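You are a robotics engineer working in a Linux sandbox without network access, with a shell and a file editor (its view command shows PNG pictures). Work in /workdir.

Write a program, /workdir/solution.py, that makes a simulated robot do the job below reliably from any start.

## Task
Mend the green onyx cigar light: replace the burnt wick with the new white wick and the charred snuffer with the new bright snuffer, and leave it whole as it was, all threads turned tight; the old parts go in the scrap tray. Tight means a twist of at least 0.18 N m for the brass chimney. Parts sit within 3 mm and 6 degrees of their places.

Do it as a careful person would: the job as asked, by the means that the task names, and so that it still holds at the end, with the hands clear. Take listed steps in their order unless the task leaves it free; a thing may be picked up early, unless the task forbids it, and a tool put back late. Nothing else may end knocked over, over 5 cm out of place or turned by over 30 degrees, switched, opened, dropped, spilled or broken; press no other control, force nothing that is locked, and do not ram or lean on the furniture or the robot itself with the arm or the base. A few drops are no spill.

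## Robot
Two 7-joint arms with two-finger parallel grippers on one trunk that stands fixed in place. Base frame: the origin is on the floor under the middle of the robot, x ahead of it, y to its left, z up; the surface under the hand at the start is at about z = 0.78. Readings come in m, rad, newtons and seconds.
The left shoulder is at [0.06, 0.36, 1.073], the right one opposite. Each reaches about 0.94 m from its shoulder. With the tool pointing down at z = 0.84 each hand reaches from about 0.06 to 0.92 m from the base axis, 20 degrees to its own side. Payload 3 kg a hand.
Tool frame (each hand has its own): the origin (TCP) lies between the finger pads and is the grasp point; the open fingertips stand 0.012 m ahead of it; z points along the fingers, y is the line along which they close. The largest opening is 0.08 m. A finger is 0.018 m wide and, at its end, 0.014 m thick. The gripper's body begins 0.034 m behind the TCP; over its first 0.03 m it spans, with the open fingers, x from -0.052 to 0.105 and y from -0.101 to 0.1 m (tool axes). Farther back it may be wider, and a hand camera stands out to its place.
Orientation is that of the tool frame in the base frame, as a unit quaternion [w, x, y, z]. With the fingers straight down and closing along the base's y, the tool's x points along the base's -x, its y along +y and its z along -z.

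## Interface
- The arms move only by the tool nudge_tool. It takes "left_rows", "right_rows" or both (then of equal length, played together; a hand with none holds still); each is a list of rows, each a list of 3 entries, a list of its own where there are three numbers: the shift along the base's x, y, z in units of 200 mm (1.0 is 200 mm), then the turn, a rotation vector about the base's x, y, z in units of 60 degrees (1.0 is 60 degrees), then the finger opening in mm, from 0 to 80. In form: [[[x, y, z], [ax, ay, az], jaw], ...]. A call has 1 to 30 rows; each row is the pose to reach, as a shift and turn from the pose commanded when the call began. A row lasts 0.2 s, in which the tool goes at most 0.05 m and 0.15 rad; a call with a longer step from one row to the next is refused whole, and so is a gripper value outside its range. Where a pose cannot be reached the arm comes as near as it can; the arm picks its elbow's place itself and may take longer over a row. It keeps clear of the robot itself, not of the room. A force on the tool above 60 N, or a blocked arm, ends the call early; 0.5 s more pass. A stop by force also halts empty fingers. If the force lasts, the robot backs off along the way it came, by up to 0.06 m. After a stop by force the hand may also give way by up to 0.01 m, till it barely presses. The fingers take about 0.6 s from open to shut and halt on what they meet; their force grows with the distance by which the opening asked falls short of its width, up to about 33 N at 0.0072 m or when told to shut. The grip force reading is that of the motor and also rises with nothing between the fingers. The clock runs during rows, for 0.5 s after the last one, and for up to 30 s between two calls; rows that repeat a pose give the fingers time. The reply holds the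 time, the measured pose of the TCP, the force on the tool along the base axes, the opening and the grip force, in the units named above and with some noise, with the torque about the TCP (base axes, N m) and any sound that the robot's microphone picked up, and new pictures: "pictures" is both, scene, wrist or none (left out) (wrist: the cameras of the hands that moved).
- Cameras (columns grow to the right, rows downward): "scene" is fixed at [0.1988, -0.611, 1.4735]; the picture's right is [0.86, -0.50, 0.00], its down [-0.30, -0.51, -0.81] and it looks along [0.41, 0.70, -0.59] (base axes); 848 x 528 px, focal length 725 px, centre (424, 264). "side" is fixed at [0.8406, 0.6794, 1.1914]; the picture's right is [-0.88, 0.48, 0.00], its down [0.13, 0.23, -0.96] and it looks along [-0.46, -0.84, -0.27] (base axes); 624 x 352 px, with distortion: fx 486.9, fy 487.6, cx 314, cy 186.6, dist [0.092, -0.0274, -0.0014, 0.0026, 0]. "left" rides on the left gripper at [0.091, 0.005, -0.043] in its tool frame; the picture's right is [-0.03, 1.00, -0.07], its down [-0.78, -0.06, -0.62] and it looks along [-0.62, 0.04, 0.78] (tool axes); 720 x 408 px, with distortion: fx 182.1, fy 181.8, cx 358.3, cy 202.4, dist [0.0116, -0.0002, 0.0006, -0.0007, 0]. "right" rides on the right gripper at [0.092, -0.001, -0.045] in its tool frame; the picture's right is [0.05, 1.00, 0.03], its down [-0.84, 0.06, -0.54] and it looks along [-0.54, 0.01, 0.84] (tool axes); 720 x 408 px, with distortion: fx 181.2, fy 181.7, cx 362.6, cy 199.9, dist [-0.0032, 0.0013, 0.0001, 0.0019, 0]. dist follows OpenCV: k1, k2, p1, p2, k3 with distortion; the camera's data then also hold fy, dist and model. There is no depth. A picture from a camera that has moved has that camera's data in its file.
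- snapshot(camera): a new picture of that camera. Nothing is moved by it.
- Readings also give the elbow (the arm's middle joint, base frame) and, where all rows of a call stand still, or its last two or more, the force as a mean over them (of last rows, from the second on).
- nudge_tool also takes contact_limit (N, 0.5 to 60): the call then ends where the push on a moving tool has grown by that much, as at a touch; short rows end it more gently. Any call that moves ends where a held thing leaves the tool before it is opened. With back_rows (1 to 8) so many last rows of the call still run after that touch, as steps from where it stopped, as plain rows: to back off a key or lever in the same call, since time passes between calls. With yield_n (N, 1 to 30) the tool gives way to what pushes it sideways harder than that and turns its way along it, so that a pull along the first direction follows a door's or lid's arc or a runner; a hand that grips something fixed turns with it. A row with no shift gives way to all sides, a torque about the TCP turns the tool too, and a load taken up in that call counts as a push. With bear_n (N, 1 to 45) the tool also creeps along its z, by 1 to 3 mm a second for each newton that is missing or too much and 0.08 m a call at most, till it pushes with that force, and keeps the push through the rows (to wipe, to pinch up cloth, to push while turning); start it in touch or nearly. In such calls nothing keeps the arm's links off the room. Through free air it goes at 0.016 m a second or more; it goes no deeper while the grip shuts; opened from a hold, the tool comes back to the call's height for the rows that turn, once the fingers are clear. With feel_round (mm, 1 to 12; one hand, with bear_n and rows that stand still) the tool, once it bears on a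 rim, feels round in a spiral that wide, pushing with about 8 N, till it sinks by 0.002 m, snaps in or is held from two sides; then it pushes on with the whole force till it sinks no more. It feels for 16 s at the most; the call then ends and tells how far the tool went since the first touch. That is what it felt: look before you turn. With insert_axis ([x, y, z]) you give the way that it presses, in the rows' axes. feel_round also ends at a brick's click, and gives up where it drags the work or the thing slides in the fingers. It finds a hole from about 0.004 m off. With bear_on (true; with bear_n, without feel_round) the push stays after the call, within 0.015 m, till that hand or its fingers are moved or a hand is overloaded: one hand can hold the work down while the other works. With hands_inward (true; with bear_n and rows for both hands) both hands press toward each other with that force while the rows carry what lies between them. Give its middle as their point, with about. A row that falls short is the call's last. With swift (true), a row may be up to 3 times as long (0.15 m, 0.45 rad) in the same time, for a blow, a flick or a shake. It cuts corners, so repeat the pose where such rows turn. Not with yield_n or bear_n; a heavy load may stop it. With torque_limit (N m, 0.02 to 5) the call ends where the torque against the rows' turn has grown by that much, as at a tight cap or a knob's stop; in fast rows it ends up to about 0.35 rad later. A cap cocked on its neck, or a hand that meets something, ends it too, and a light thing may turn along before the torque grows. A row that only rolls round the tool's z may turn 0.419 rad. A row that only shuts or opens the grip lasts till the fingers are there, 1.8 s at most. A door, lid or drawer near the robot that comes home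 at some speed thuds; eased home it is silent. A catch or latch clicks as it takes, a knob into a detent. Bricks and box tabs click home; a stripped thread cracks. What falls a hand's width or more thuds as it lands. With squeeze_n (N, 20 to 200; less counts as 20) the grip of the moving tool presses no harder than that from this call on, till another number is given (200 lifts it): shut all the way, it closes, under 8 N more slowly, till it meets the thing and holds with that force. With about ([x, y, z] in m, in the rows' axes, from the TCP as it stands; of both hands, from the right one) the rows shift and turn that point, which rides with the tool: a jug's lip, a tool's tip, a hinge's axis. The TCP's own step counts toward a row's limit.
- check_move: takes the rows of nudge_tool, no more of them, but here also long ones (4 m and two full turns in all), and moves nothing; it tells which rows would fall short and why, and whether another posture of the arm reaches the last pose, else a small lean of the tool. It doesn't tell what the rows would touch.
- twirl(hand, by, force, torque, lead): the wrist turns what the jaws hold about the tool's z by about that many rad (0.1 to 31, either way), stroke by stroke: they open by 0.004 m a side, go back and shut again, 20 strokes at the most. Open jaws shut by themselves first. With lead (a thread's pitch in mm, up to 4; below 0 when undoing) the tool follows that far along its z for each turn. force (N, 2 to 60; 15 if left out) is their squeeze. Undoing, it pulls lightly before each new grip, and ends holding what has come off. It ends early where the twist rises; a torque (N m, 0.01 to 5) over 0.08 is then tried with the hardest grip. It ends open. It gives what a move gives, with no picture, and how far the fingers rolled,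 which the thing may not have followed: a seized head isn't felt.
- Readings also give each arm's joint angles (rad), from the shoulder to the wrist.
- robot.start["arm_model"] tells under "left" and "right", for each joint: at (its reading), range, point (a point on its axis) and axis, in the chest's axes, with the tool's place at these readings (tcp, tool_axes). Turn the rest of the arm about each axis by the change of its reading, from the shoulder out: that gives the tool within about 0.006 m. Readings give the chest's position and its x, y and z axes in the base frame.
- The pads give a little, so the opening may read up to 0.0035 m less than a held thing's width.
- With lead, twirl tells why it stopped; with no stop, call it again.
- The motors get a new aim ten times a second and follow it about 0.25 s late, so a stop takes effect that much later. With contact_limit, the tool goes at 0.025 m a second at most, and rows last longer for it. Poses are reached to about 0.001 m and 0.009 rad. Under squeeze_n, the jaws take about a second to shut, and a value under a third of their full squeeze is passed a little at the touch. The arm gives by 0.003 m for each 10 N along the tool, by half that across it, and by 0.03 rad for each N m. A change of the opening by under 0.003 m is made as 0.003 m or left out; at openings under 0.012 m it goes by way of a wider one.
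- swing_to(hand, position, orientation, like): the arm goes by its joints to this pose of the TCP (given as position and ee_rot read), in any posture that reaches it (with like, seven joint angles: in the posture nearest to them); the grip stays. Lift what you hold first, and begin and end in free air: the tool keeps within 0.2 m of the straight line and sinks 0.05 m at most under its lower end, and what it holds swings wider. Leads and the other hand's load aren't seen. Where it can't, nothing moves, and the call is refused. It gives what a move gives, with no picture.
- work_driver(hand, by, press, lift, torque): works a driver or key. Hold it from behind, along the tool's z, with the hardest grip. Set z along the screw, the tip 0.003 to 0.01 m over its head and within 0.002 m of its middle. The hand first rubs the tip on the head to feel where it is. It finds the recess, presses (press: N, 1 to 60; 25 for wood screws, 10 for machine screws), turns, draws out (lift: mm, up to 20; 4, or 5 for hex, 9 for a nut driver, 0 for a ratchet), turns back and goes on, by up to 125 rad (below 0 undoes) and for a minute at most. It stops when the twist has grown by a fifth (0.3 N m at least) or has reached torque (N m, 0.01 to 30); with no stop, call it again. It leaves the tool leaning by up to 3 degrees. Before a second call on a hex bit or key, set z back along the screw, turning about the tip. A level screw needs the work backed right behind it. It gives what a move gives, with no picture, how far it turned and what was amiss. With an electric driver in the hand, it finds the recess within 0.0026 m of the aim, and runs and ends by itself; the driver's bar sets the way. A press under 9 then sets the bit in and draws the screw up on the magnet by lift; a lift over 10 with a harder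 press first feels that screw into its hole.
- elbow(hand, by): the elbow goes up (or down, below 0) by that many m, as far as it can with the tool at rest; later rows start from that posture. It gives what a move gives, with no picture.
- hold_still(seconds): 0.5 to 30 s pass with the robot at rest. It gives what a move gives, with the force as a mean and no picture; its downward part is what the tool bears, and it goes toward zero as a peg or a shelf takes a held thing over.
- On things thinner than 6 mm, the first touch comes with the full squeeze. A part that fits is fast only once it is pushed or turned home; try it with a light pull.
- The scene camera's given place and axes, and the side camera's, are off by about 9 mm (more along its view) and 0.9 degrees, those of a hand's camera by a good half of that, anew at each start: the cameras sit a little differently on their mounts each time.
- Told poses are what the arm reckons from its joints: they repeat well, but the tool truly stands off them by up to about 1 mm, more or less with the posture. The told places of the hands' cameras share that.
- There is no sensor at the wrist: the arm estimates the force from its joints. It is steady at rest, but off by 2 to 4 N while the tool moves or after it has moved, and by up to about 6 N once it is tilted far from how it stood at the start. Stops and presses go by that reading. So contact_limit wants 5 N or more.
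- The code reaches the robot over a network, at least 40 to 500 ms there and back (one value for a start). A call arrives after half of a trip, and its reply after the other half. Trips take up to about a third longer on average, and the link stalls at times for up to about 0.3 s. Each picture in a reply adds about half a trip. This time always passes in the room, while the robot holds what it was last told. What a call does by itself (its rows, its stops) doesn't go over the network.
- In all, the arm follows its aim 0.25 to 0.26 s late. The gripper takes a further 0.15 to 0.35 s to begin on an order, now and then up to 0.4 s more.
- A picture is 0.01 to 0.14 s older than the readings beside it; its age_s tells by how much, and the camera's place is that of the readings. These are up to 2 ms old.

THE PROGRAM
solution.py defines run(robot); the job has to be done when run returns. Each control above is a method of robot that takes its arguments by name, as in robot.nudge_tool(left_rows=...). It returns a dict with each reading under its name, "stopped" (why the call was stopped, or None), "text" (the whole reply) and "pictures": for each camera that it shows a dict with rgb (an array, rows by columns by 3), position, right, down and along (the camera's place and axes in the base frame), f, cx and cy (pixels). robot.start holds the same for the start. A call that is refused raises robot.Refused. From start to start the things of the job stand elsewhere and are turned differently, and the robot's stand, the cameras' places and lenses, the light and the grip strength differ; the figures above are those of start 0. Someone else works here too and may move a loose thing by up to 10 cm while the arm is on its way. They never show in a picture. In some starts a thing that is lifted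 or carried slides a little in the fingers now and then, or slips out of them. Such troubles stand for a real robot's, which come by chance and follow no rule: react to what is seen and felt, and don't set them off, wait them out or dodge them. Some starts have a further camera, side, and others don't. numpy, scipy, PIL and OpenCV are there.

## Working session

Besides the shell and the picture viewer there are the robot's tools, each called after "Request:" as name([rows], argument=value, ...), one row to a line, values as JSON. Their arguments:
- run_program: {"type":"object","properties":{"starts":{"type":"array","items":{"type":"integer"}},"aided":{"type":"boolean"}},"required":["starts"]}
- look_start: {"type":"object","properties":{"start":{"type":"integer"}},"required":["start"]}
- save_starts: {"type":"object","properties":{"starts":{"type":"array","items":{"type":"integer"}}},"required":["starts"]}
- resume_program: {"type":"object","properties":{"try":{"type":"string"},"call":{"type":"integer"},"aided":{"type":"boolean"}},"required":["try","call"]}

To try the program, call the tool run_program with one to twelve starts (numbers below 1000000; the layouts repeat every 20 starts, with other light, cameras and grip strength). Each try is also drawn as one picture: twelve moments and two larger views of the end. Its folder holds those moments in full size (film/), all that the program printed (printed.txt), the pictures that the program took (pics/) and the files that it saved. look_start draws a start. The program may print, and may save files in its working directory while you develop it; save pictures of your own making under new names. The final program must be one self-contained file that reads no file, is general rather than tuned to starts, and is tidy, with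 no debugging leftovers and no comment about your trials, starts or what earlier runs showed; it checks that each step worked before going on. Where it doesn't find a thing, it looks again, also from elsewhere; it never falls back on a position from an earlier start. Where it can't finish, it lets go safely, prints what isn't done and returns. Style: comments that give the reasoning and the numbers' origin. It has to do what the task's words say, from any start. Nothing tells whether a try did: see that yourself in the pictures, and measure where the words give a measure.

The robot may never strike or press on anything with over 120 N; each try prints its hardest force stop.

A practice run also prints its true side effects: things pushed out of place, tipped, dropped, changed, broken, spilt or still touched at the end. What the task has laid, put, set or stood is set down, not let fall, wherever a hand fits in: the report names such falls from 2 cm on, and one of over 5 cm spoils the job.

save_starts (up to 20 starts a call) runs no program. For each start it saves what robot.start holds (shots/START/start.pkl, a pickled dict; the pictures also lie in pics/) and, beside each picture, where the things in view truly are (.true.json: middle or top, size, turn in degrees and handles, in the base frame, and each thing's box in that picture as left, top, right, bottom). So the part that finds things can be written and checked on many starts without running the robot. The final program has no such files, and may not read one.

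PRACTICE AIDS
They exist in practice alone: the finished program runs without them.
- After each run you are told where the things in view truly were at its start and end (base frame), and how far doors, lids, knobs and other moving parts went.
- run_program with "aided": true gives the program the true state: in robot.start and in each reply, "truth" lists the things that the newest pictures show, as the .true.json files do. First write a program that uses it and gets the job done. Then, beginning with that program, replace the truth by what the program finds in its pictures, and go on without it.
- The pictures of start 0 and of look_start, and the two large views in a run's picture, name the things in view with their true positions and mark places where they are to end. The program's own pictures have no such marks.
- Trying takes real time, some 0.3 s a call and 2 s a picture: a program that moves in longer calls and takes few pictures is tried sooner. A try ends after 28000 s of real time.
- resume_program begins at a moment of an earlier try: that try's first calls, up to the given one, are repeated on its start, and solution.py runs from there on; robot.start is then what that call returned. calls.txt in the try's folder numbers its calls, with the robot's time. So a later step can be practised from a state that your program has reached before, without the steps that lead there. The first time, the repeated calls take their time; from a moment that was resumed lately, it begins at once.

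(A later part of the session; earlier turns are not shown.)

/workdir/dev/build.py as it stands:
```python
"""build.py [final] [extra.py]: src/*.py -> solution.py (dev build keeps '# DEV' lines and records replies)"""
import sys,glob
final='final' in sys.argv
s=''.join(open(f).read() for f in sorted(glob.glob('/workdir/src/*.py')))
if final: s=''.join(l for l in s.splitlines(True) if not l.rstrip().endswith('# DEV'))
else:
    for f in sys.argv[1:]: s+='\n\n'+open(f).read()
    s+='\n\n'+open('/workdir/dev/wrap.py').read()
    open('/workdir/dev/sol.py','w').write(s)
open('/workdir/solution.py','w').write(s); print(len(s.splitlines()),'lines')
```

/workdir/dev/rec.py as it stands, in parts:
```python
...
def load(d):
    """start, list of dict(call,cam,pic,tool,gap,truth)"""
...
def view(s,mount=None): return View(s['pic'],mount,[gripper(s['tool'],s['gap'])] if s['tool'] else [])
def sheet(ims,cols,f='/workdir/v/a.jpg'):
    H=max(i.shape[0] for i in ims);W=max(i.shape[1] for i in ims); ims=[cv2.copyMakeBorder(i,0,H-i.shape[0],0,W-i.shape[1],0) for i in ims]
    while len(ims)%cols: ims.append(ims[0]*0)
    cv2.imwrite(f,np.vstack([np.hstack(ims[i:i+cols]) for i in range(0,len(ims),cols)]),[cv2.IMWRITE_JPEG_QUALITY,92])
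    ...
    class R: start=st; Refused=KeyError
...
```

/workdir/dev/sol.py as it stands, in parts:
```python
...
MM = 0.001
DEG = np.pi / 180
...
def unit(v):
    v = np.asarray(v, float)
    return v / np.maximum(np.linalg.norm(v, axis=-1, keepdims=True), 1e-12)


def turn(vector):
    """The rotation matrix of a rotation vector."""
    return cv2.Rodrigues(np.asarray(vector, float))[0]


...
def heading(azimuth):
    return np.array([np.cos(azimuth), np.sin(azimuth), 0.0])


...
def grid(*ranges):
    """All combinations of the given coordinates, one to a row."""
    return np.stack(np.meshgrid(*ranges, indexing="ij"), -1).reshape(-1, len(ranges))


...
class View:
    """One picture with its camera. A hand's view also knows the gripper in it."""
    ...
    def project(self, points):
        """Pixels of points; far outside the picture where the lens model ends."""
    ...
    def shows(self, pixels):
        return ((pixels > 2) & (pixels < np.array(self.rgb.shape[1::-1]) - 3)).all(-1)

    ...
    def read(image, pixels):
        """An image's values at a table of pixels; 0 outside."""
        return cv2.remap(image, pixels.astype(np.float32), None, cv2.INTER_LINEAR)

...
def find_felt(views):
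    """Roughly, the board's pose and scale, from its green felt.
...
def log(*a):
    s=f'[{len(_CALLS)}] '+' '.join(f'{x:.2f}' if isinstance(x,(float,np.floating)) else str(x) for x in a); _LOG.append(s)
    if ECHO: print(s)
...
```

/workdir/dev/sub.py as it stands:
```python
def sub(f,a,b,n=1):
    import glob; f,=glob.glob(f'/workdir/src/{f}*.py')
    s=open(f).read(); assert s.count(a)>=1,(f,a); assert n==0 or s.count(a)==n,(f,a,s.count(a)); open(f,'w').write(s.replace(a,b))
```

Request:
save_starts(starts=[520,521,522,523,524,525,526,527,528,529,530,531,532,533,534,535,536,537,538,539])

```text
shots/520: start.pkl, pics/000_scene.true.json, pics/000_right.true.json, pics/000_left.true.json, pics/000_side.true.json
shots/521: start.pkl, pics/000_scene.true.json, pics/000_right.true.json, pics/000_left.true.json, pics/000_side.true.json
shots/522: start.pkl, pics/000_scene.true.json, pics/000_right.true.json, pics/000_left.true.json, pics/000_side.true.json
shots/523: start.pkl, pics/000_scene.true.json, pics/000_right.true.json, pics/000_left.true.json, pics/000_side.true.json
shots/524: start.pkl, pics/000_scene.true.json, pics/000_right.true.json, pics/000_left.true.json, pics/000_side.true.json
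shots/525: start.pkl, pics/000_scene.true.json, pics/000_right.true.json, pics/000_left.true.json, pics/000_side.true.json
shots/526: start.pkl, pics/000_scene.true.json, pics/000_right.true.json, pics/000_left.true.json, pics/000_side.true.json
shots/527: start.pkl, pics/000_scene.true.json, pics/000_right.true.json, pics/000_left.true.json, pics/000_side.true.json
shots/528: start.pkl, pics/000_scene.true.json, pics/000_right.true.json, pics/000_left.true.json, pics/000_side.true.json
shots/529: start.pkl, pics/000_scene.true.json, pics/000_right.true.json, pics/000_left.true.json, pics/000_side.true.json
shots/530: start.pkl, pics/000_scene.true.json, pics/000_right.true.json, pics/000_left.true.json, pics/000_side.true.json
shots/531: start.pkl, pics/000_scene.true.json, pics/000_right.true.json, pics/000_left.true.json, pics/000_side.true.json
shots/532: start.pkl, pics/000_scene.true.json, pics/000_right.true.json, pics/000_left.true.json, pics/000_side.true.json
shots/533: start.pkl, pics/000_scene.true.json, pics/000_right.true.json, pics/000_left.true.json, pics/000_side.true.json
shots/534: start.pkl, pics/000_scene.true.json, pics/000_right.true.json, pics/000_left.true.json, pics/000_side.true.json
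shots/535: start.pkl, pics/000_scene.true.json, pics/000_right.true.json, pics/000_left.true.json, pics/000_side.true.json
shots/536: start.pkl, pics/000_scene.true.json, pics/000_right.true.json, pics/000_left.true.json, pics/000_side.true.json
shots/537: start.pkl, pics/000_scene.true.json, pics/000_right.true.json, pics/000_left.true.json, pics/000_side.true.json
shots/538: start.pkl, pics/000_scene.true.json, pics/000_right.true.json, pics/000_left.true.json, pics/000_side.true.json
shots/539: start.pkl, pics/000_scene.true.json, pics/000_right.true.json, pics/000_left.true.json, pics/000_side.true.json
```

Request:
save_starts(starts=[540,541,542,543,544,545,546,547,548,549,550,551,552,553,554,555,66,70,76,78])

```text
shots/540: start.pkl, pics/000_scene.true.json, pics/000_right.true.json, pics/000_left.true.json, pics/000_side.true.json
shots/541: start.pkl, pics/000_scene.true.json, pics/000_right.true.json, pics/000_left.true.json, pics/000_side.true.json
shots/542: start.pkl, pics/000_scene.true.json, pics/000_right.true.json, pics/000_left.true.json, pics/000_side.true.json
shots/543: start.pkl, pics/000_scene.true.json, pics/000_right.true.json, pics/000_left.true.json, pics/000_side.true.json
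shots/544: start.pkl, pics/000_scene.true.json, pics/000_right.true.json, pics/000_left.true.json, pics/000_side.true.json
shots/545: start.pkl, pics/000_scene.true.json, pics/000_right.true.json, pics/000_left.true.json, pics/000_side.true.json
shots/546: start.pkl, pics/000_scene.true.json, pics/000_right.true.json, pics/000_left.true.json, pics/000_side.true.json
shots/547: start.pkl, pics/000_scene.true.json, pics/000_right.true.json, pics/000_left.true.json, pics/000_side.true.json
shots/548: start.pkl, pics/000_scene.true.json, pics/000_right.true.json, pics/000_left.true.json, pics/000_side.true.json
shots/549: start.pkl, pics/000_scene.true.json, pics/000_right.true.json, pics/000_left.true.json, pics/000_side.true.json
shots/550: start.pkl, pics/000_scene.true.json, pics/000_right.true.json, pics/000_left.true.json, pics/000_side.true.json
shots/551: start.pkl, pics/000_scene.true.json, pics/000_right.true.json, pics/000_left.true.json, pics/000_side.true.json
shots/552: start.pkl, pics/000_scene.true.json, pics/000_right.true.json, pics/000_left.true.json, pics/000_side.true.json
shots/553: start.pkl, pics/000_scene.true.json, pics/000_right.true.json, pics/000_left.true.json, pics/000_side.true.json
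shots/554: start.pkl, pics/000_scene.true.json, pics/000_right.true.json, pics/000_left.true.json, pics/000_side.true.json
shots/555: start.pkl, pics/000_scene.true.json, pics/000_right.true.json, pics/000_left.true.json, pics/000_side.true.json
shots/66: start.pkl, pics/000_scene.true.json, pics/000_right.true.json, pics/000_left.true.json, pics/000_side.true.json
shots/70: start.pkl, pics/000_scene.true.json, pics/000_right.true.json, pics/000_left.true.json, pics/000_side.true.json
shots/76: start.pkl, pics/000_scene.true.json, pics/000_right.true.json, pics/000_left.true.json, pics/000_side.true.json
shots/78: start.pkl, pics/000_scene.true.json, pics/000_right.true.json, pics/000_left.true.json, pics/000_side.true.json
```

```bash
cd /workdir && grep -n "green\|rgb" src/*.py; cat src/47_search.py; df -h . | tail -1
```

```text
src/35_kit.py:13:    tone: weights on the logarithms of red, green and blue that make it stand out.
src/40_cameras.py:9:        self.rgb = np.ascontiguousarray(picture["rgb"], np.uint8)
src/40_cameras.py:32:        return ((pixels > 2) & (pixels < np.array(self.rgb.shape[1::-1]) - 3)).all(-1)
src/40_cameras.py:45:        image = cv2.GaussianBlur(np.sqrt(self.rgb.astype(np.float32) + 10), None, 0.6)
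src/40_cameras.py:65:    def green(self):
src/40_cameras.py:67:        hsv = cv2.cvtColor(cv2.blur(self.rgb, (3, 3)), cv2.COLOR_RGB2HSV)
src/40_cameras.py:92:        above = view.read(cv2.cvtColor(view.rgb, cv2.COLOR_RGB2GRAY), pixels)
src/40_cameras.py:123:    """Roughly, the board's pose and scale, from its green felt.
src/40_cameras.py:125:    Its height is the one at which the views agree best on where the green is.
src/40_cameras.py:130:        return (plane, sum(view.read(view.green, p).astype(int) for view, p in zip(views, pixels)),
src/40_cameras.py:133:    def felt(green, shown, step):
src/40_cameras.py:134:        """The largest green patch; pieces that a thing on the board parts count as one."""
src/40_cameras.py:135:        mask = cv2.morphologyEx(((green >= 2) & (2 * green > shown)).astype("u1"),
src/40_cameras.py:141:        _, green, shown = votes(z, 0.008)
src/40_cameras.py:142:        near = cv2.dilate(felt(green, shown, 0.008), disc(10)) > 0
src/40_cameras.py:143:        return (green * (green - 1))[near].sum() / ((green * (shown - 1))[near].sum() + 500)
src/40_cameras.py:145:    plane, green, shown = votes(max(np.arange(0.6, 0.95, 0.006), key=agreement), 0.003)
src/40_cameras.py:146:    points = plane[felt(green, shown, 0.003) > 0]
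src/40_cameras.py:148:        raise Trouble("the green board is not in sight")
src/40_cameras.py:153:        raise Trouble("the green patch does not have the board's size")
src/47_search.py:39:        picture = cv2.remap(view.rgb, pixels.astype(np.float32), None, cv2.INTER_LINEAR,
src/47_search.py:57:    def greyness(rgb):
src/47_search.py:58:        return np.maximum(0, 100 - cv2.cvtColor(rgb, cv2.COLOR_RGB2HSV)[..., 1].astype(float))
src/47_search.py:85:            inner, outer = np.median(np.log(view.read(view.rgb, pixels) + 15.0) @ part.tone, 1)
src/47_search.py:96:        hole, rim = np.median(view.read(view.rgb, pixels)[..., 0], 1) + 1.0
src/47_search.py:108:        band = np.sqrt(view.read(view.rgb, pixels) + 10.0)
src/47_search.py:160:    def tone(rgb):
src/47_search.py:161:        return cv2.morphologyEx((np.log(rgb + 15.0) @ part.tone).astype("f4"),
src/47_search.py:164:    def contrast(rgb):
src/47_search.py:165:        ground = cv2.medianBlur(rgb, 35)        # 7 cm: twice the widest part
src/47_search.py:166:        return np.linalg.norm(np.sqrt(rgb + 10.0) - np.sqrt(ground + 10.0), axis=2)


# --------------------------------------------------------------- searching

def best_shift(variants, views, reach, step, floor=None):
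    """Of all variants of a thing and all level shifts within reach, the best match.

    Given the floor's heights, it leaves out shifts that sink the thing into a step of it.
    """
    shifts = level_grid(np.zeros(3), reach, step).reshape(-1, 3)
    scores = []
    for thing in variants:
        total, count = np.zeros(len(shifts)), 10
        for view in views:
            points, _, normals, weights = (a[::2] for a in seen_edges([thing], view, ()))
            if len(points):
                bearings = view.read(view.bearings, view.project(points + shifts[:, None]))
                total += np.tensordot(bearings, weights[:, None] * doubled(normals))
                count += weights.sum()
        if floor:
            points = thing.cloud()[::4] + shifts[:, None]
            total[(floor(points) > points[..., 2] + 6 * MM).mean(1) > 0.05] = -count
        scores.append(total / count)
    variant, shift = np.unravel_index(np.argmax(scores), np.shape(scores))
    return variants[variant].at(variants[variant].pose + shifts[shift])


def peaks(scores, spacing, count):
    """Indices of the highest local peaks of a table."""
    rows, columns = np.nonzero((scores == cv2.dilate(scores, disc(spacing))) & (scores > 0))
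    return sorted(zip(rows, columns), key=lambda index: -scores[index])[:count]


def in_most_views(views, plane, measure):
    """A measure of the pictures redrawn on a plane, as reached in most views of each spot."""
    values = []
    for view in views:
        pixels = view.project(plane)
        picture = cv2.remap(view.rgb, pixels.astype(np.float32), None, cv2.INTER_LINEAR,
                            borderMode=cv2.BORDER_REPLICATE)
        values.append(np.where(view.shows(pixels), measure(picture), np.inf))
    values = np.sort(values, 0)
    count = np.isfinite(values).sum(0)
    return np.where(count >= 2, np.take_along_axis(values, count[None] // 3, 0)[0], 0).astype("f4")


def work_area(bench, step):
    """Spots on the board and the table, and which lie near enough to hold a thing."""
    plane = level_grid(bench.board.pose.p, 0.4, step)
    plane[..., 2] = bench.floor(plane)
    # Things start up to 7 cm beside the board and may be moved by 10 more.
    return plane, (abs(bench.board.inner(plane)[..., :2]) < BOARD_HALF + 170).all(-1)


def find_tray(bench, views):
    """The tray, sought by its rim round the greyest patches on and off the board; its match."""
    def greyness(rgb):
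        return np.maximum(0, 100 - cv2.cvtColor(rgb, cv2.COLOR_RGB2HSV)[..., 1].astype(float))

    plane, near = work_area(bench, 0.005)
    on_board = (abs(bench.board.inner(plane)[..., :2]) < BOARD_HALF).all(-1)
    grey = in_most_views(views, plane + 0.01 * Z, greyness)
    screens, found = bench.things(bench.tray), []
    # Walls and floor are grey too, so off the board only a patch of the tray's size counts.
    for index in (peaks(cv2.blur(grey * on_board, (17, 17)), 10, 2)
                  + peaks(blobs(grey, 10) * near * ~on_board, 10, 3)):
        variants = [bench.tray.at(Pose(plane[index], turn(yaw * DEG * Z)), bench.board.scale)
                    for yaw in range(0, 180, 5)]
        tray = fit([best_shift(variants, views, 0.03, 0.003)], views, screens,
                   0.005, (0.01, 0.01, 0.0001), (0, 0, 0.1))
        found.append((tray[0], match(tray, views, screens)))
    return max(found, key=lambda pair: pair[1], default=(None, 0))


def tone_step(part, views):
    """By how much the part's middle has more of its tone than the ground round it."""
    steps = []
    for view in views:
        sight = unit(part.middle - view.pose.p)
        ring = np.array([turn(sight * angle * DEG) @ unit(np.cross(sight, X))
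                         for angle in range(0, 360, 20)]) * part.scale
        pixels = view.project(part.middle + [0.6 * part.grip_radius * ring,
                                             (part.lathe.radius + 9) * ring])
        if view.shows(pixels).all():
            inner, outer = np.median(np.log(view.read(view.rgb, pixels) + 15.0) @ part.tone, 1)
            steps.append(inner - outer)
    return float(np.median(steps)) if steps else 0.0


def neck_is_open(lighter, views):
    """Whether the neck's hole shows: it has under a third of the brass's brightness."""
    ring = np.array([heading(angle) for angle in np.arange(0, 360, 15) * DEG])
    shares = []
    for view in views:
        pixels = view.project(lighter.outer([radius * ring + NECK_TOP * Z for radius in (3, 9.3)]))
        hole, rim = np.median(view.read(view.rgb, pixels)[..., 0], 1) + 1.0
        shares.append(hole / rim)
    return np.mean(shares) < 0.5


def beading(chimney, views):
    """How rough the chimney looks 6 to 15 mm over its foot: beads make it 3 times as rough."""
    total = 0
    for view in views:
        facing = azimuth_of(chimney.inner(view.pose.p))
        arc = np.array([14 * heading(facing + angle * DEG) for angle in range(-50, 51, 5)])
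        pixels = view.project(chimney.outer(arc + np.arange(6, 16)[:, None, None] * Z))
        band = np.sqrt(view.read(view.rgb, pixels) + 10.0)
        total += np.linalg.norm(band[2:] - band[:-2], axis=2).mean()
    return total


def hidden_share(part, eye, screens):
    """How much of a part the screens hide from an eye."""
    probes = part.cloud()[::8] + 2 * MM * Z
    return np.any([screen.hides(probes, eye) for screen in screens], 0).mean()


def likeness(bench, part, views):
    """The match of a part's edges, raised or lowered by up to 0.25 for its tone."""
    others = bench.things(part)
    if hidden_share(part, part.middle + Z, others) > 0.25:      # it would be inside one of them
        return 0.0
    return match([part], views, others) + 0.25 * np.tanh(tone_step(part, views) / 0.5)


def settle(bench, part, views):
    """A loose part fitted to the views, and its likeness."""
    tipping = 0.1 if np.sin(part.pose.tilt) > 0.2 else 0.01       # what stands, stands straight
    part = fit([part], views, bench.things(part), 0.002,
               (0.005, 0.005, 0.001), (tipping, tipping, 0.2))[0]
    return part, likeness(bench, part, views)


def try_rest(bench, part, spot, tilt, views):
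    """The part as it best rests with this tilt near a spot, and its likeness."""
    # Headings so close that the part's ends move by under 6 mm from one to the next.
    half = np.arange(0, 180, 600 // part.lathe.top) * DEG
    found = []
    # End for end it looks much the same, so either way round gets its own fit.
    for headings in (half, half + np.pi) if np.sin(tilt) > 0.1 else ([0.0],):
        variants = [part.resting(spot, tilt, azimuth) for azimuth in headings]
        found.append(settle(bench, best_shift(variants, views, 0.011, 0.002, bench.floor), views))
    return max(found, key=lambda pair: pair[1])


def blobs(table, radius):
    """How much a table falls off to all sides of each cell; ridges and steps give nothing."""
    smooth = cv2.GaussianBlur(table, None, 0.7 * radius)
    xx, yy, xy = (cv2.Sobel(smooth, -1, *order) for order in ((2, 0), (0, 2), (1, 1)))
    return -(xx + yy) / 2 - np.hypot((xx - yy) / 2, xy)


def find_part(bench, part, views, count=5):
    """Likely places of a loose part with their likenesses, the best first.

    Its shape is tried, in all ways that it can rest, where a blob at its height
    stands out from the ground in most views, by the part's tone or by any.
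    """
    def tone(rgb):
        return cv2.morphologyEx((np.log(rgb + 15.0) @ part.tone).astype("f4"),
                                cv2.MORPH_TOPHAT, disc(12))

    def contrast(rgb):
        ground = cv2.medianBlur(rgb, 35)        # 7 cm: twice the widest part
        return np.linalg.norm(np.sqrt(rgb + 10.0) - np.sqrt(ground + 10.0), axis=2)

    step = 0.002
    plane, near = work_area(bench, step)
    found = []
    for tilt in np.array(part.rests) * DEG:
        lift = part.resting(np.zeros(3), tilt).middle
        spots = []
        for cue in (tone, contrast):
            table = blobs(in_most_views(views, plane + lift, cue), part.lathe.radius * MM / step)
            tops = np.array([plane[index] for index in peaks(table * near, 5, 60)]).reshape(-1, 3)
            covered = np.any([thing.hides(tops + lift, plane[0, 0] + 100 * Z)
                              for thing in bench.things(part)], 0)
            spots += [spot for spot in tops[~covered][:count]
                      if all(np.linalg.norm(spot - other) > 0.006 for other in spots)]
        found += [try_rest(bench, part, spot, tilt, views) for spot in spots]
    return sorted(found, key=lambda pair: -pair[1])
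/dev/vda        252G  6.2G   75G   8% /
```

```bash
cd /workdir && cat > dev/t_cast.py <<'E'
from rec import *
import json
rows=[]
for d in sorted(glob.glob('shots/*'),key=lambda d:int(d[6:])):
    st=pickle.load(open(d+'/start.pkl','rb')); T={}
    for f in glob.glob(d+'/pics/*.true.json'):
        for t in json.load(open(f))['things']: T[t['name']]=t
    o=T['onyx cigar light body']; sc=o['size'][0]/.08; R=turn((o['yaw']+90)*DEG*Z); c=np.array([*o['centre'][:2],o['foot_top_z'][0]])-.048*sc*R[:,0]
    P=c+(grid(np.arange(-.09,.09,.003),np.arange(-.18,.18,.003),[0.])*sc)@R.T
    for k in('scene','left','right'):
        v=View(st['pictures'][k]); px=v.project(P); px=px[v.shows(px)]
        if len(px)<300: continue
        L=np.log(cv2.blur(v.rgb,(3,3))+5.); uv=np.dstack([L[...,1]-L[...,0],L[...,1]-L[...,2]]).astype('f4')
        f=v.read(uv,px[None])[0]; f=f[(f.sum(1)>.2)&(f[:,0]>0.03)]
        if len(f)<300: continue
        rgb=v.rgb[::3,::3].reshape(-1,3).astype(float); ok=rgb.max(1)<250; r=rgb[ok]; w=r[r.min(1)>=np.percentile(r.min(1),95)]; w=np.median(np.log(w[:,1:2]/w[:,::2]),0)
        rows.append((int(d[6:]),k,np.median(f,0),w,uv[::4,::4],L[::4,::4,1]))
pickle.dump(rows,open('/tmp/cast.pkl','wb'))
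F=np.array([r[2] for r in rows]); W=np.array([r[3] for r in rows]); np.set_printoptions(precision=3,suppress=True)
for n,A in(('felt',F),('white',W),('felt-white',F-W)):
    A=np.c_[A,A.sum(1)]; print(n,len(A)); print(np.percentile(A,[0,1,5,50,95,99,100],axis=0).T)
im=np.zeros((700,700),'f4')
for r in rows:
    im+=np.histogram2d(r[4][...,1].ravel(),r[4][...,0].ravel(),700,[[-.5,.9],[-.7,.7]])[0]
im2=np.zeros((700,700),'f4')
for r in rows:
    im2+=np.histogram2d(r[4][...,1].ravel()-r[3][1],r[4][...,0].ravel()-r[3][0],700,[[-.5,.9],[-.7,.7]])[0]
out=[]
for i,A in((im,F),(im2,F-W)):
    i=cv2.cvtColor((np.log1p(cv2.GaussianBlur(i,None,2))*35).clip(0,255).astype('u1'),cv2.COLOR_GRAY2BGR)
    for g in range(0,700,50): cv2.line(i,(g,0),(g,700),(90,50,0) if g!=350 else (255,0,0)); cv2.line(i,(0,g),(700,g),(90,50,0) if g!=250 else (255,0,0))
    for a in A: cv2.circle(i,(int((a[0]+.7)*500),int((a[1]+.5)*500)),2,(0,255,0),-1)
    out.append(i)
for a in W: cv2.circle(out[0],(int((a[0]+.7)*500),int((a[1]+.5)*500)),2,(0,0,255),-1)
sheet(out,2)
E
python3 dev/build.py >/dev/null; python3 dev/build.py final; dev/py dev/t_cast.py
```

```text
2120 lines
felt 240
[[ 0.132  0.208  0.234  0.318  0.415  0.453  0.496]
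 [-0.025  0.076  0.12   0.202  0.294  0.346  0.359]
 [ 0.35   0.352  0.384  0.525  0.654  0.689  0.713]]
white 240
[[-0.159 -0.105 -0.081  0.     0.073  0.102  0.124]
 [-0.19  -0.112 -0.072  0.004  0.084  0.109  0.15 ]
 [-0.179 -0.151 -0.119  0.001  0.126  0.138  0.15 ]]
felt-white 240
[[0.238 0.268 0.281 0.321 0.372 0.387 0.402]
 [0.124 0.141 0.153 0.197 0.256 0.271 0.286]
 [0.382 0.433 0.452 0.523 0.61  0.638 0.65 ]]
```

View /workdir/v/a.jpg

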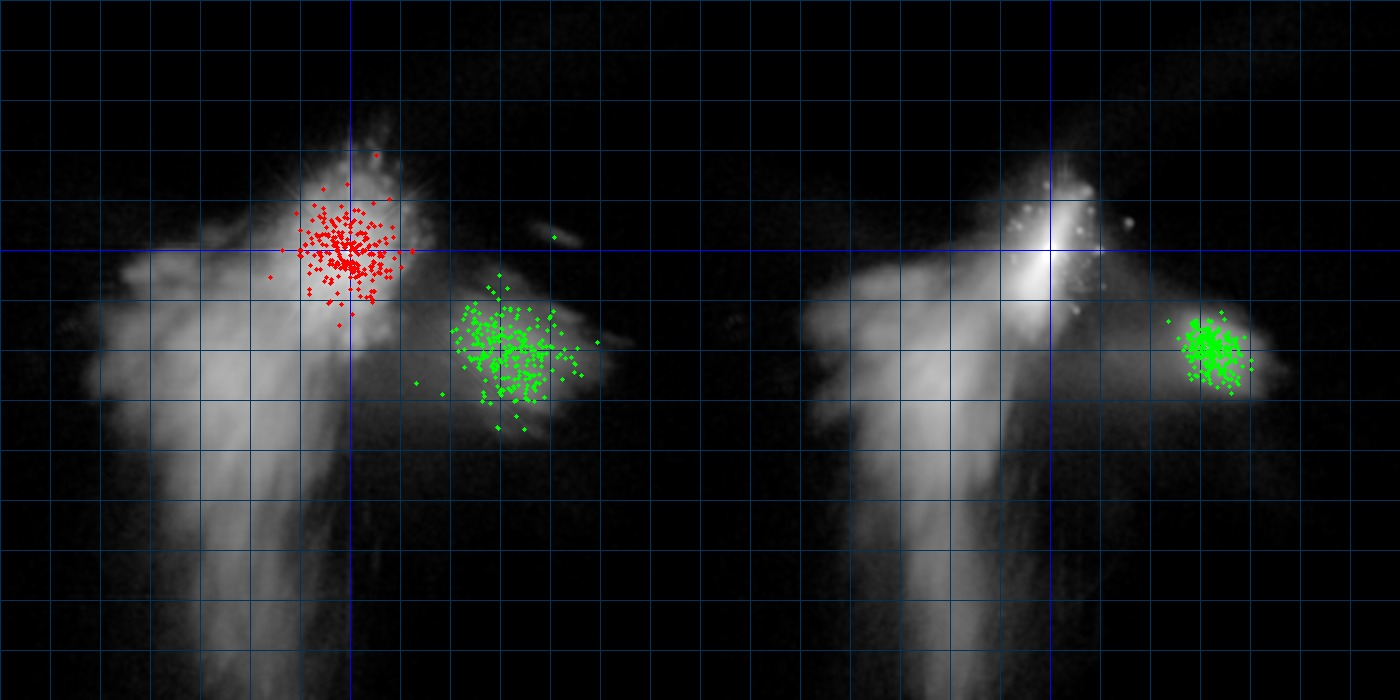

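```bash
cd /workdir && cat > /tmp/h.py <<'E'
import cv2, numpy as np, glob
np.set_printoptions(precision=2,suppress=True,linewidth=200)
def white(f):
    rgb=cv2.imread(f)[::3,::3,::-1].reshape(-1,3).astype(float); r=rgb[rgb.max(1)<250]; w=r[r.min(1)>=np.percentile(r.min(1),95)]; return np.median(np.log(w[:,1:2]/w[:,::2]),0)
A=[];B=[]
for d in sorted(glob.glob('runs/04[06]*')+glob.glob('runs/03[789]*')):
    for cam in('left','right'):
        W=np.array([white(f) for f in sorted(glob.glob(f'{d}/pics/*_{cam}.png'))]); D=W-W[0]
        A+=list(D[1:8]); B+=list(D[8:])
        if abs(D[:8]).max()>.09: print(d,cam,W[0],D[1:8].T)
for X in(A,B): print(len(X),np.percentile(X,[0,1,5,50,95,99,100],axis=0).T)
E
python3 /tmp/h.py; grep -n "View(" src/*.py; sed -n 1,75p src/50_hands.py
```

```text
runs/037_start17 left [0.08 0.04] [[-0.01 -0.01 -0.01 -0.02 -0.   -0.11 -0.01]
 [ 0.01  0.   -0.    0.01  0.    0.15  0.02]]
runs/037_start4 right [0.06 0.01] [[-0.02  0.   -0.02 -0.03 -0.04 -0.12 -0.01]
 [ 0.01 -0.01  0.04  0.01  0.03  0.06 -0.01]]
runs/038_start40 left [-0.   -0.02] [[-0.   -0.   -0.   -0.06 -0.   -0.03  0.  ]
 [-0.01  0.   -0.    0.14 -0.    0.14 -0.01]]
412 [[-0.12 -0.06 -0.03 -0.    0.02  0.03  0.05]
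 [-0.06 -0.05 -0.04 -0.    0.02  0.07  0.15]]
2648 [[-0.19 -0.08 -0.04  0.    0.02  0.04  0.19]
 [-0.09 -0.07 -0.05 -0.01  0.03  0.12  0.23]]
src/50_hands.py:81:        self.eye = self.pose.inverse() * View(start["pictures"][name]).told
src/50_hands.py:174:        return View(self.rig.picture(self.name), self.mount, screens)
src/65_looking.py:63:        views = [View(pictures[name]) for name in ("scene", "left", "right")]


# ------------------------------------------------------------------- hands

class Rig:
    """The robot, its newest readings and its two hands."""

    def __init__(self, robot):
        self.robot, self.readings, self.sounds = robot, dict(robot.start), ""
        self.right, self.left = Hand(self, "right"), Hand(self, "left")
        self.right.other, self.left.other = self.left, self.right
        self.hands = (self.right, self.left)

    def call(self, control, **arguments):
        try:
            reply = getattr(self.robot, control)(**arguments)
        except self.robot.Refused as refusal:
            raise Refusal(f"{control} was refused: {refusal}") from refusal
        self.readings.update(reply)
        self.sounds += str(reply.get("heard") or "")
        if "left the tool" in (reply.get("stopped") or ""):
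            raise Dropped("the part left the fingers")
        return reply

    def move(self, paths, **options):
        """Moves the hands along their equally long paths; ends at the first stop."""
        paths = {hand: [hand.pose, *path] for hand, path in paths.items()}
        count = min(map(len, paths.values())) - 1
        for first in range(0, count, 30):       # a call takes 30 rows
            rows = {f"{hand.name}_rows": [hand.row(path[first], pose)
                                          for pose in path[first + 1:first + 31]]
                    for hand, path in paths.items()}
            reply = self.call("nudge_tool", **rows, **options)
            if reply["stopped"]:
                break
            if "out of reach" in reply["text"]:
                raise Refusal("the arm fell short")
        return reply

    def push(self, ways, sound):
        """Has each hand push its way, ever harder, till a sound is heard; tells whether it was.

        The arms are springs, so a force is set by aiming that much farther. It
        rises to 50 N: fits take up to 42, and the arm stops itself at 60.
        """
        idle = {hand: (hand.pose, hand.reading("contact_force")) for hand in ways}

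        def aim_at(force):
            missing = {hand: force * way + hand.reading("contact_force") - idle[hand][1]
                       for hand, way in ways.items()}
            return self.move({hand: [hand.pose + Hand.GIVE * missing[hand]] for hand in ways})

        try:
            for force in range(6, 64, 3):
                reply = aim_at(min(force, 50))
                log("push", *[f"{(h.pose.p - idle[h][0].p) / MM} {h.reading('contact_force') - idle[h][1]}" for h in ways])  # DEV
                if sound in str(reply.get("heard")):
                    return True
                if reply["stopped"] or any(np.linalg.norm(hand.pose.p - idle[hand][0].p) > 0.008
                                           for hand in ways):
                    break
            return False
        finally:
            for _ in range(3):
                aim_at(0)

    def picture(self, camera):
        return self.call("snapshot", camera=camera)["pictures"][camera]


class Hand:
    GIVE = 0.3 * MM     # for each newton
    SLIDE = 0.017       # m: the most that a held part can slide, from a snuffer's rim to its knob

    def __init__(self, rig, name):
```

```bash
cd /workdir && cat > /tmp/e.py <<'E'
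from sub import sub
sub('40','''    @cached_property
    def green(self):
        """Felt: hues from 90 to 185 degrees leave room for any colour cast."""
        hsv = cv2.cvtColor(cv2.blur(self.rgb, (3, 3)), cv2.COLOR_RGB2HSV)
        return cv2.inRange(hsv, (45, 35, 20), (92, 255, 255)) // 255
''','''    @cached_property
    def balanced(self):
        """The picture without its camera's colour cast.

        Its palest twentieth is mostly the white robot; overexposed pixels show no cast.
        """
        paleness = self.rgb.min(2) * (self.rgb.max(2) < 250)
        white = np.median(unit(self.rgb[paleness >= np.percentile(paleness, 95)] + 1.0), 0)
        return cv2.transform(self.rgb, np.diag(white.max() / white))

    @cached_property
    def green(self):
        """Where the hue is within 50 degrees of the felt's 145, and half as deep at least."""
        hsv = cv2.cvtColor(cv2.blur(self.balanced, (3, 3)), cv2.COLOR_RGB2HSV)
        return cv2.inRange(hsv, (47, 35, 20), (97, 255, 255)) // 255
''')
sub('47','picture = cv2.remap(view.rgb, pixels','picture = cv2.remap(view.balanced, pixels')
E
dev/py /tmp/e.py; python3 dev/build.py; python3 dev/build.py final
cat > dev/t_felt.py <<'E'
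from rec import *
import json
np.set_printoptions(precision=0,suppress=True)
def pic(f):
    p=json.load(open(f[:-3]+'json')); p['rgb']=cv2.imread(f)[...,::-1]; return p
E_=[]
for d in sorted(glob.glob('shots/*'),key=lambda d:int(d[6:])):
    st=pickle.load(open(d+'/start.pkl','rb')); T={}
    for f in glob.glob(d+'/pics/*.true.json'):
        for t in json.load(open(f))['things']: T[t['name']]=t
    o=T['onyx cigar light body']; sc=o['size'][0]/.08; c=np.array([*o['centre'][:2],o['foot_top_z'][0]])-.048*sc*heading((o['yaw']+90)*DEG)
    V=[View(p) for k,p in st['pictures'].items() if k!='side']
    try: P,l=find_felt(V)
    except Trouble as e: print(d,e); continue
    e=np.r_[(P.p-c)*1000,(P.yaw/DEG-o['yaw'])%180-90,100*(l/MM/sc-1)]; E_.append(e)
    if abs(e).max()>30: print(d,e)
print(np.percentile(E_,[0,5,50,95,100],axis=0))
for d in sorted(glob.glob('runs/04[06]*')):
    V=[View(pic(f)) for f in [f for f in sorted(glob.glob(d+'/pics/*.png')) if 'side' not in f][:5]]
    try: P,l=find_felt(V); print(d,P.p*1000,round(l/MM,2))
    except Trouble as e: print(d,e)
E
dev/py dev/t_felt.py
```

```text
2205 lines
2130 lines
shots/507 the green board is not in sight
shots/511 the green board is not in sight
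shots/520 the green board is not in sight
shots/526 the green board is not in sight
shots/531 [-11. -34.  40.   1. -12.]
shots/537 the green board is not in sight
shots/547 the green patch does not have the board's size
shots/551 [ 11. -33.  22.  -2. -17.]
[[-17. -34. -20.  -2. -17.]
 [-10. -14. -11.  -1.  -8.]
 [ -1.  -2.   7.   0.  -2.]
 [ 11.   7.  19.   2.  -1.]
 [ 12.  16.  40.   8.   1.]]
runs/040_start60 [499. -21. 798.] 1.02
runs/040_start61 [575.  80. 720.] 0.91
runs/040_start62 [ 563. -127.  762.] 1.01
runs/040_start63 [605. -47. 738.] 0.94
runs/040_start64 [609.  37. 810.] 1.06
runs/040_start65 [611. -40. 738.] 0.94
runs/040_start66 [475. -60. 756.] 0.99
runs/040_start67 [457. -56. 696.] 0.88
runs/040_start68 [595.  38. 702.] 0.94
runs/040_start69 [574. -85. 720.] 0.88
runs/046_start70 [ 615. -144.  702.] 0.89
runs/046_start71 [470. -27. 834.] 1.07
runs/046_start72 [615. -50. 810.] 1.04
runs/046_start73 [ 556. -187.  726.] 0.89
runs/046_start74 [616. 122. 750.] 0.93
runs/046_start75 [512. -84. 816.] 0.98
runs/046_start76 [562. -85. 744.] 1.02
runs/046_start77 [ 471. -104.  744.] 0.92
runs/046_start78 [465. -73. 720.] 1.02
runs/046_start79 [562.  73. 834.] 0.98
```

```bash
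cd /workdir && cat > /tmp/h.py <<'E'
import cv2, numpy as np, glob, json
R=[]
for s in range(500,556):
    f=f'shots/{s}/pics/000_right.png'; im=cv2.imread(f); rgb=im[::3,::3,::-1].reshape(-1,3).astype(float); r=rgb[rgb.max(1)<250]; w=r[r.min(1)>=np.percentile(r.min(1),95)]; w=np.median(np.log(w[:,1:2]/w[:,::2]),0)
    g=im.mean(2); lap=abs(cv2.Laplacian(g,-1)); sharp=np.percentile(lap,99.5)/np.percentile(abs(cv2.Laplacian(cv2.GaussianBlur(g,None,2),-1)),99.5)
    R.append((s,np.linalg.norm(w),g.mean(),np.median(lap),sharp,json.load(open(f[:-3]+'json'))['f'],(im.max(2)>=250).mean()))
R=np.array(R)
for i,n in enumerate(('cast','bright','noise','sharp','f','clip'),1):
    o=np.argsort(R[:,i]); print(n,[(int(R[j,0]),round(float(R[j,i]),2)) for j in [*o[:3],o[28],*o[-3:]]])
E
python3 /tmp/h.py; python3 dev/build.py
```

```text
cast [(503, 0.0), (524, 0.01), (542, 0.01), (508, 0.04), (507, 0.1), (520, 0.11), (518, 0.12)]
bright [(548, 108.64), (507, 109.33), (513, 110.24), (525, 127.35), (552, 145.41), (528, 153.3), (532, 160.37)]
noise [(513, 2.0), (518, 2.0), (524, 2.0), (553, 3.0), (507, 5.33), (506, 5.33), (537, 5.67)]
sharp [(504, 4.35), (553, 4.42), (524, 4.59), (527, 7.93), (540, 13.77), (555, 14.89), (541, 16.92)]
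f [(527, 178.9), (541, 181.0), (533, 183.2), (529, 216.8), (545, 294.7), (532, 299.5), (531, 312.1)]
clip [(507, 0.0), (508, 0.0), (513, 0.0), (550, 0.0), (506, 0.07), (528, 0.15), (532, 0.16)]
2205 lines
```

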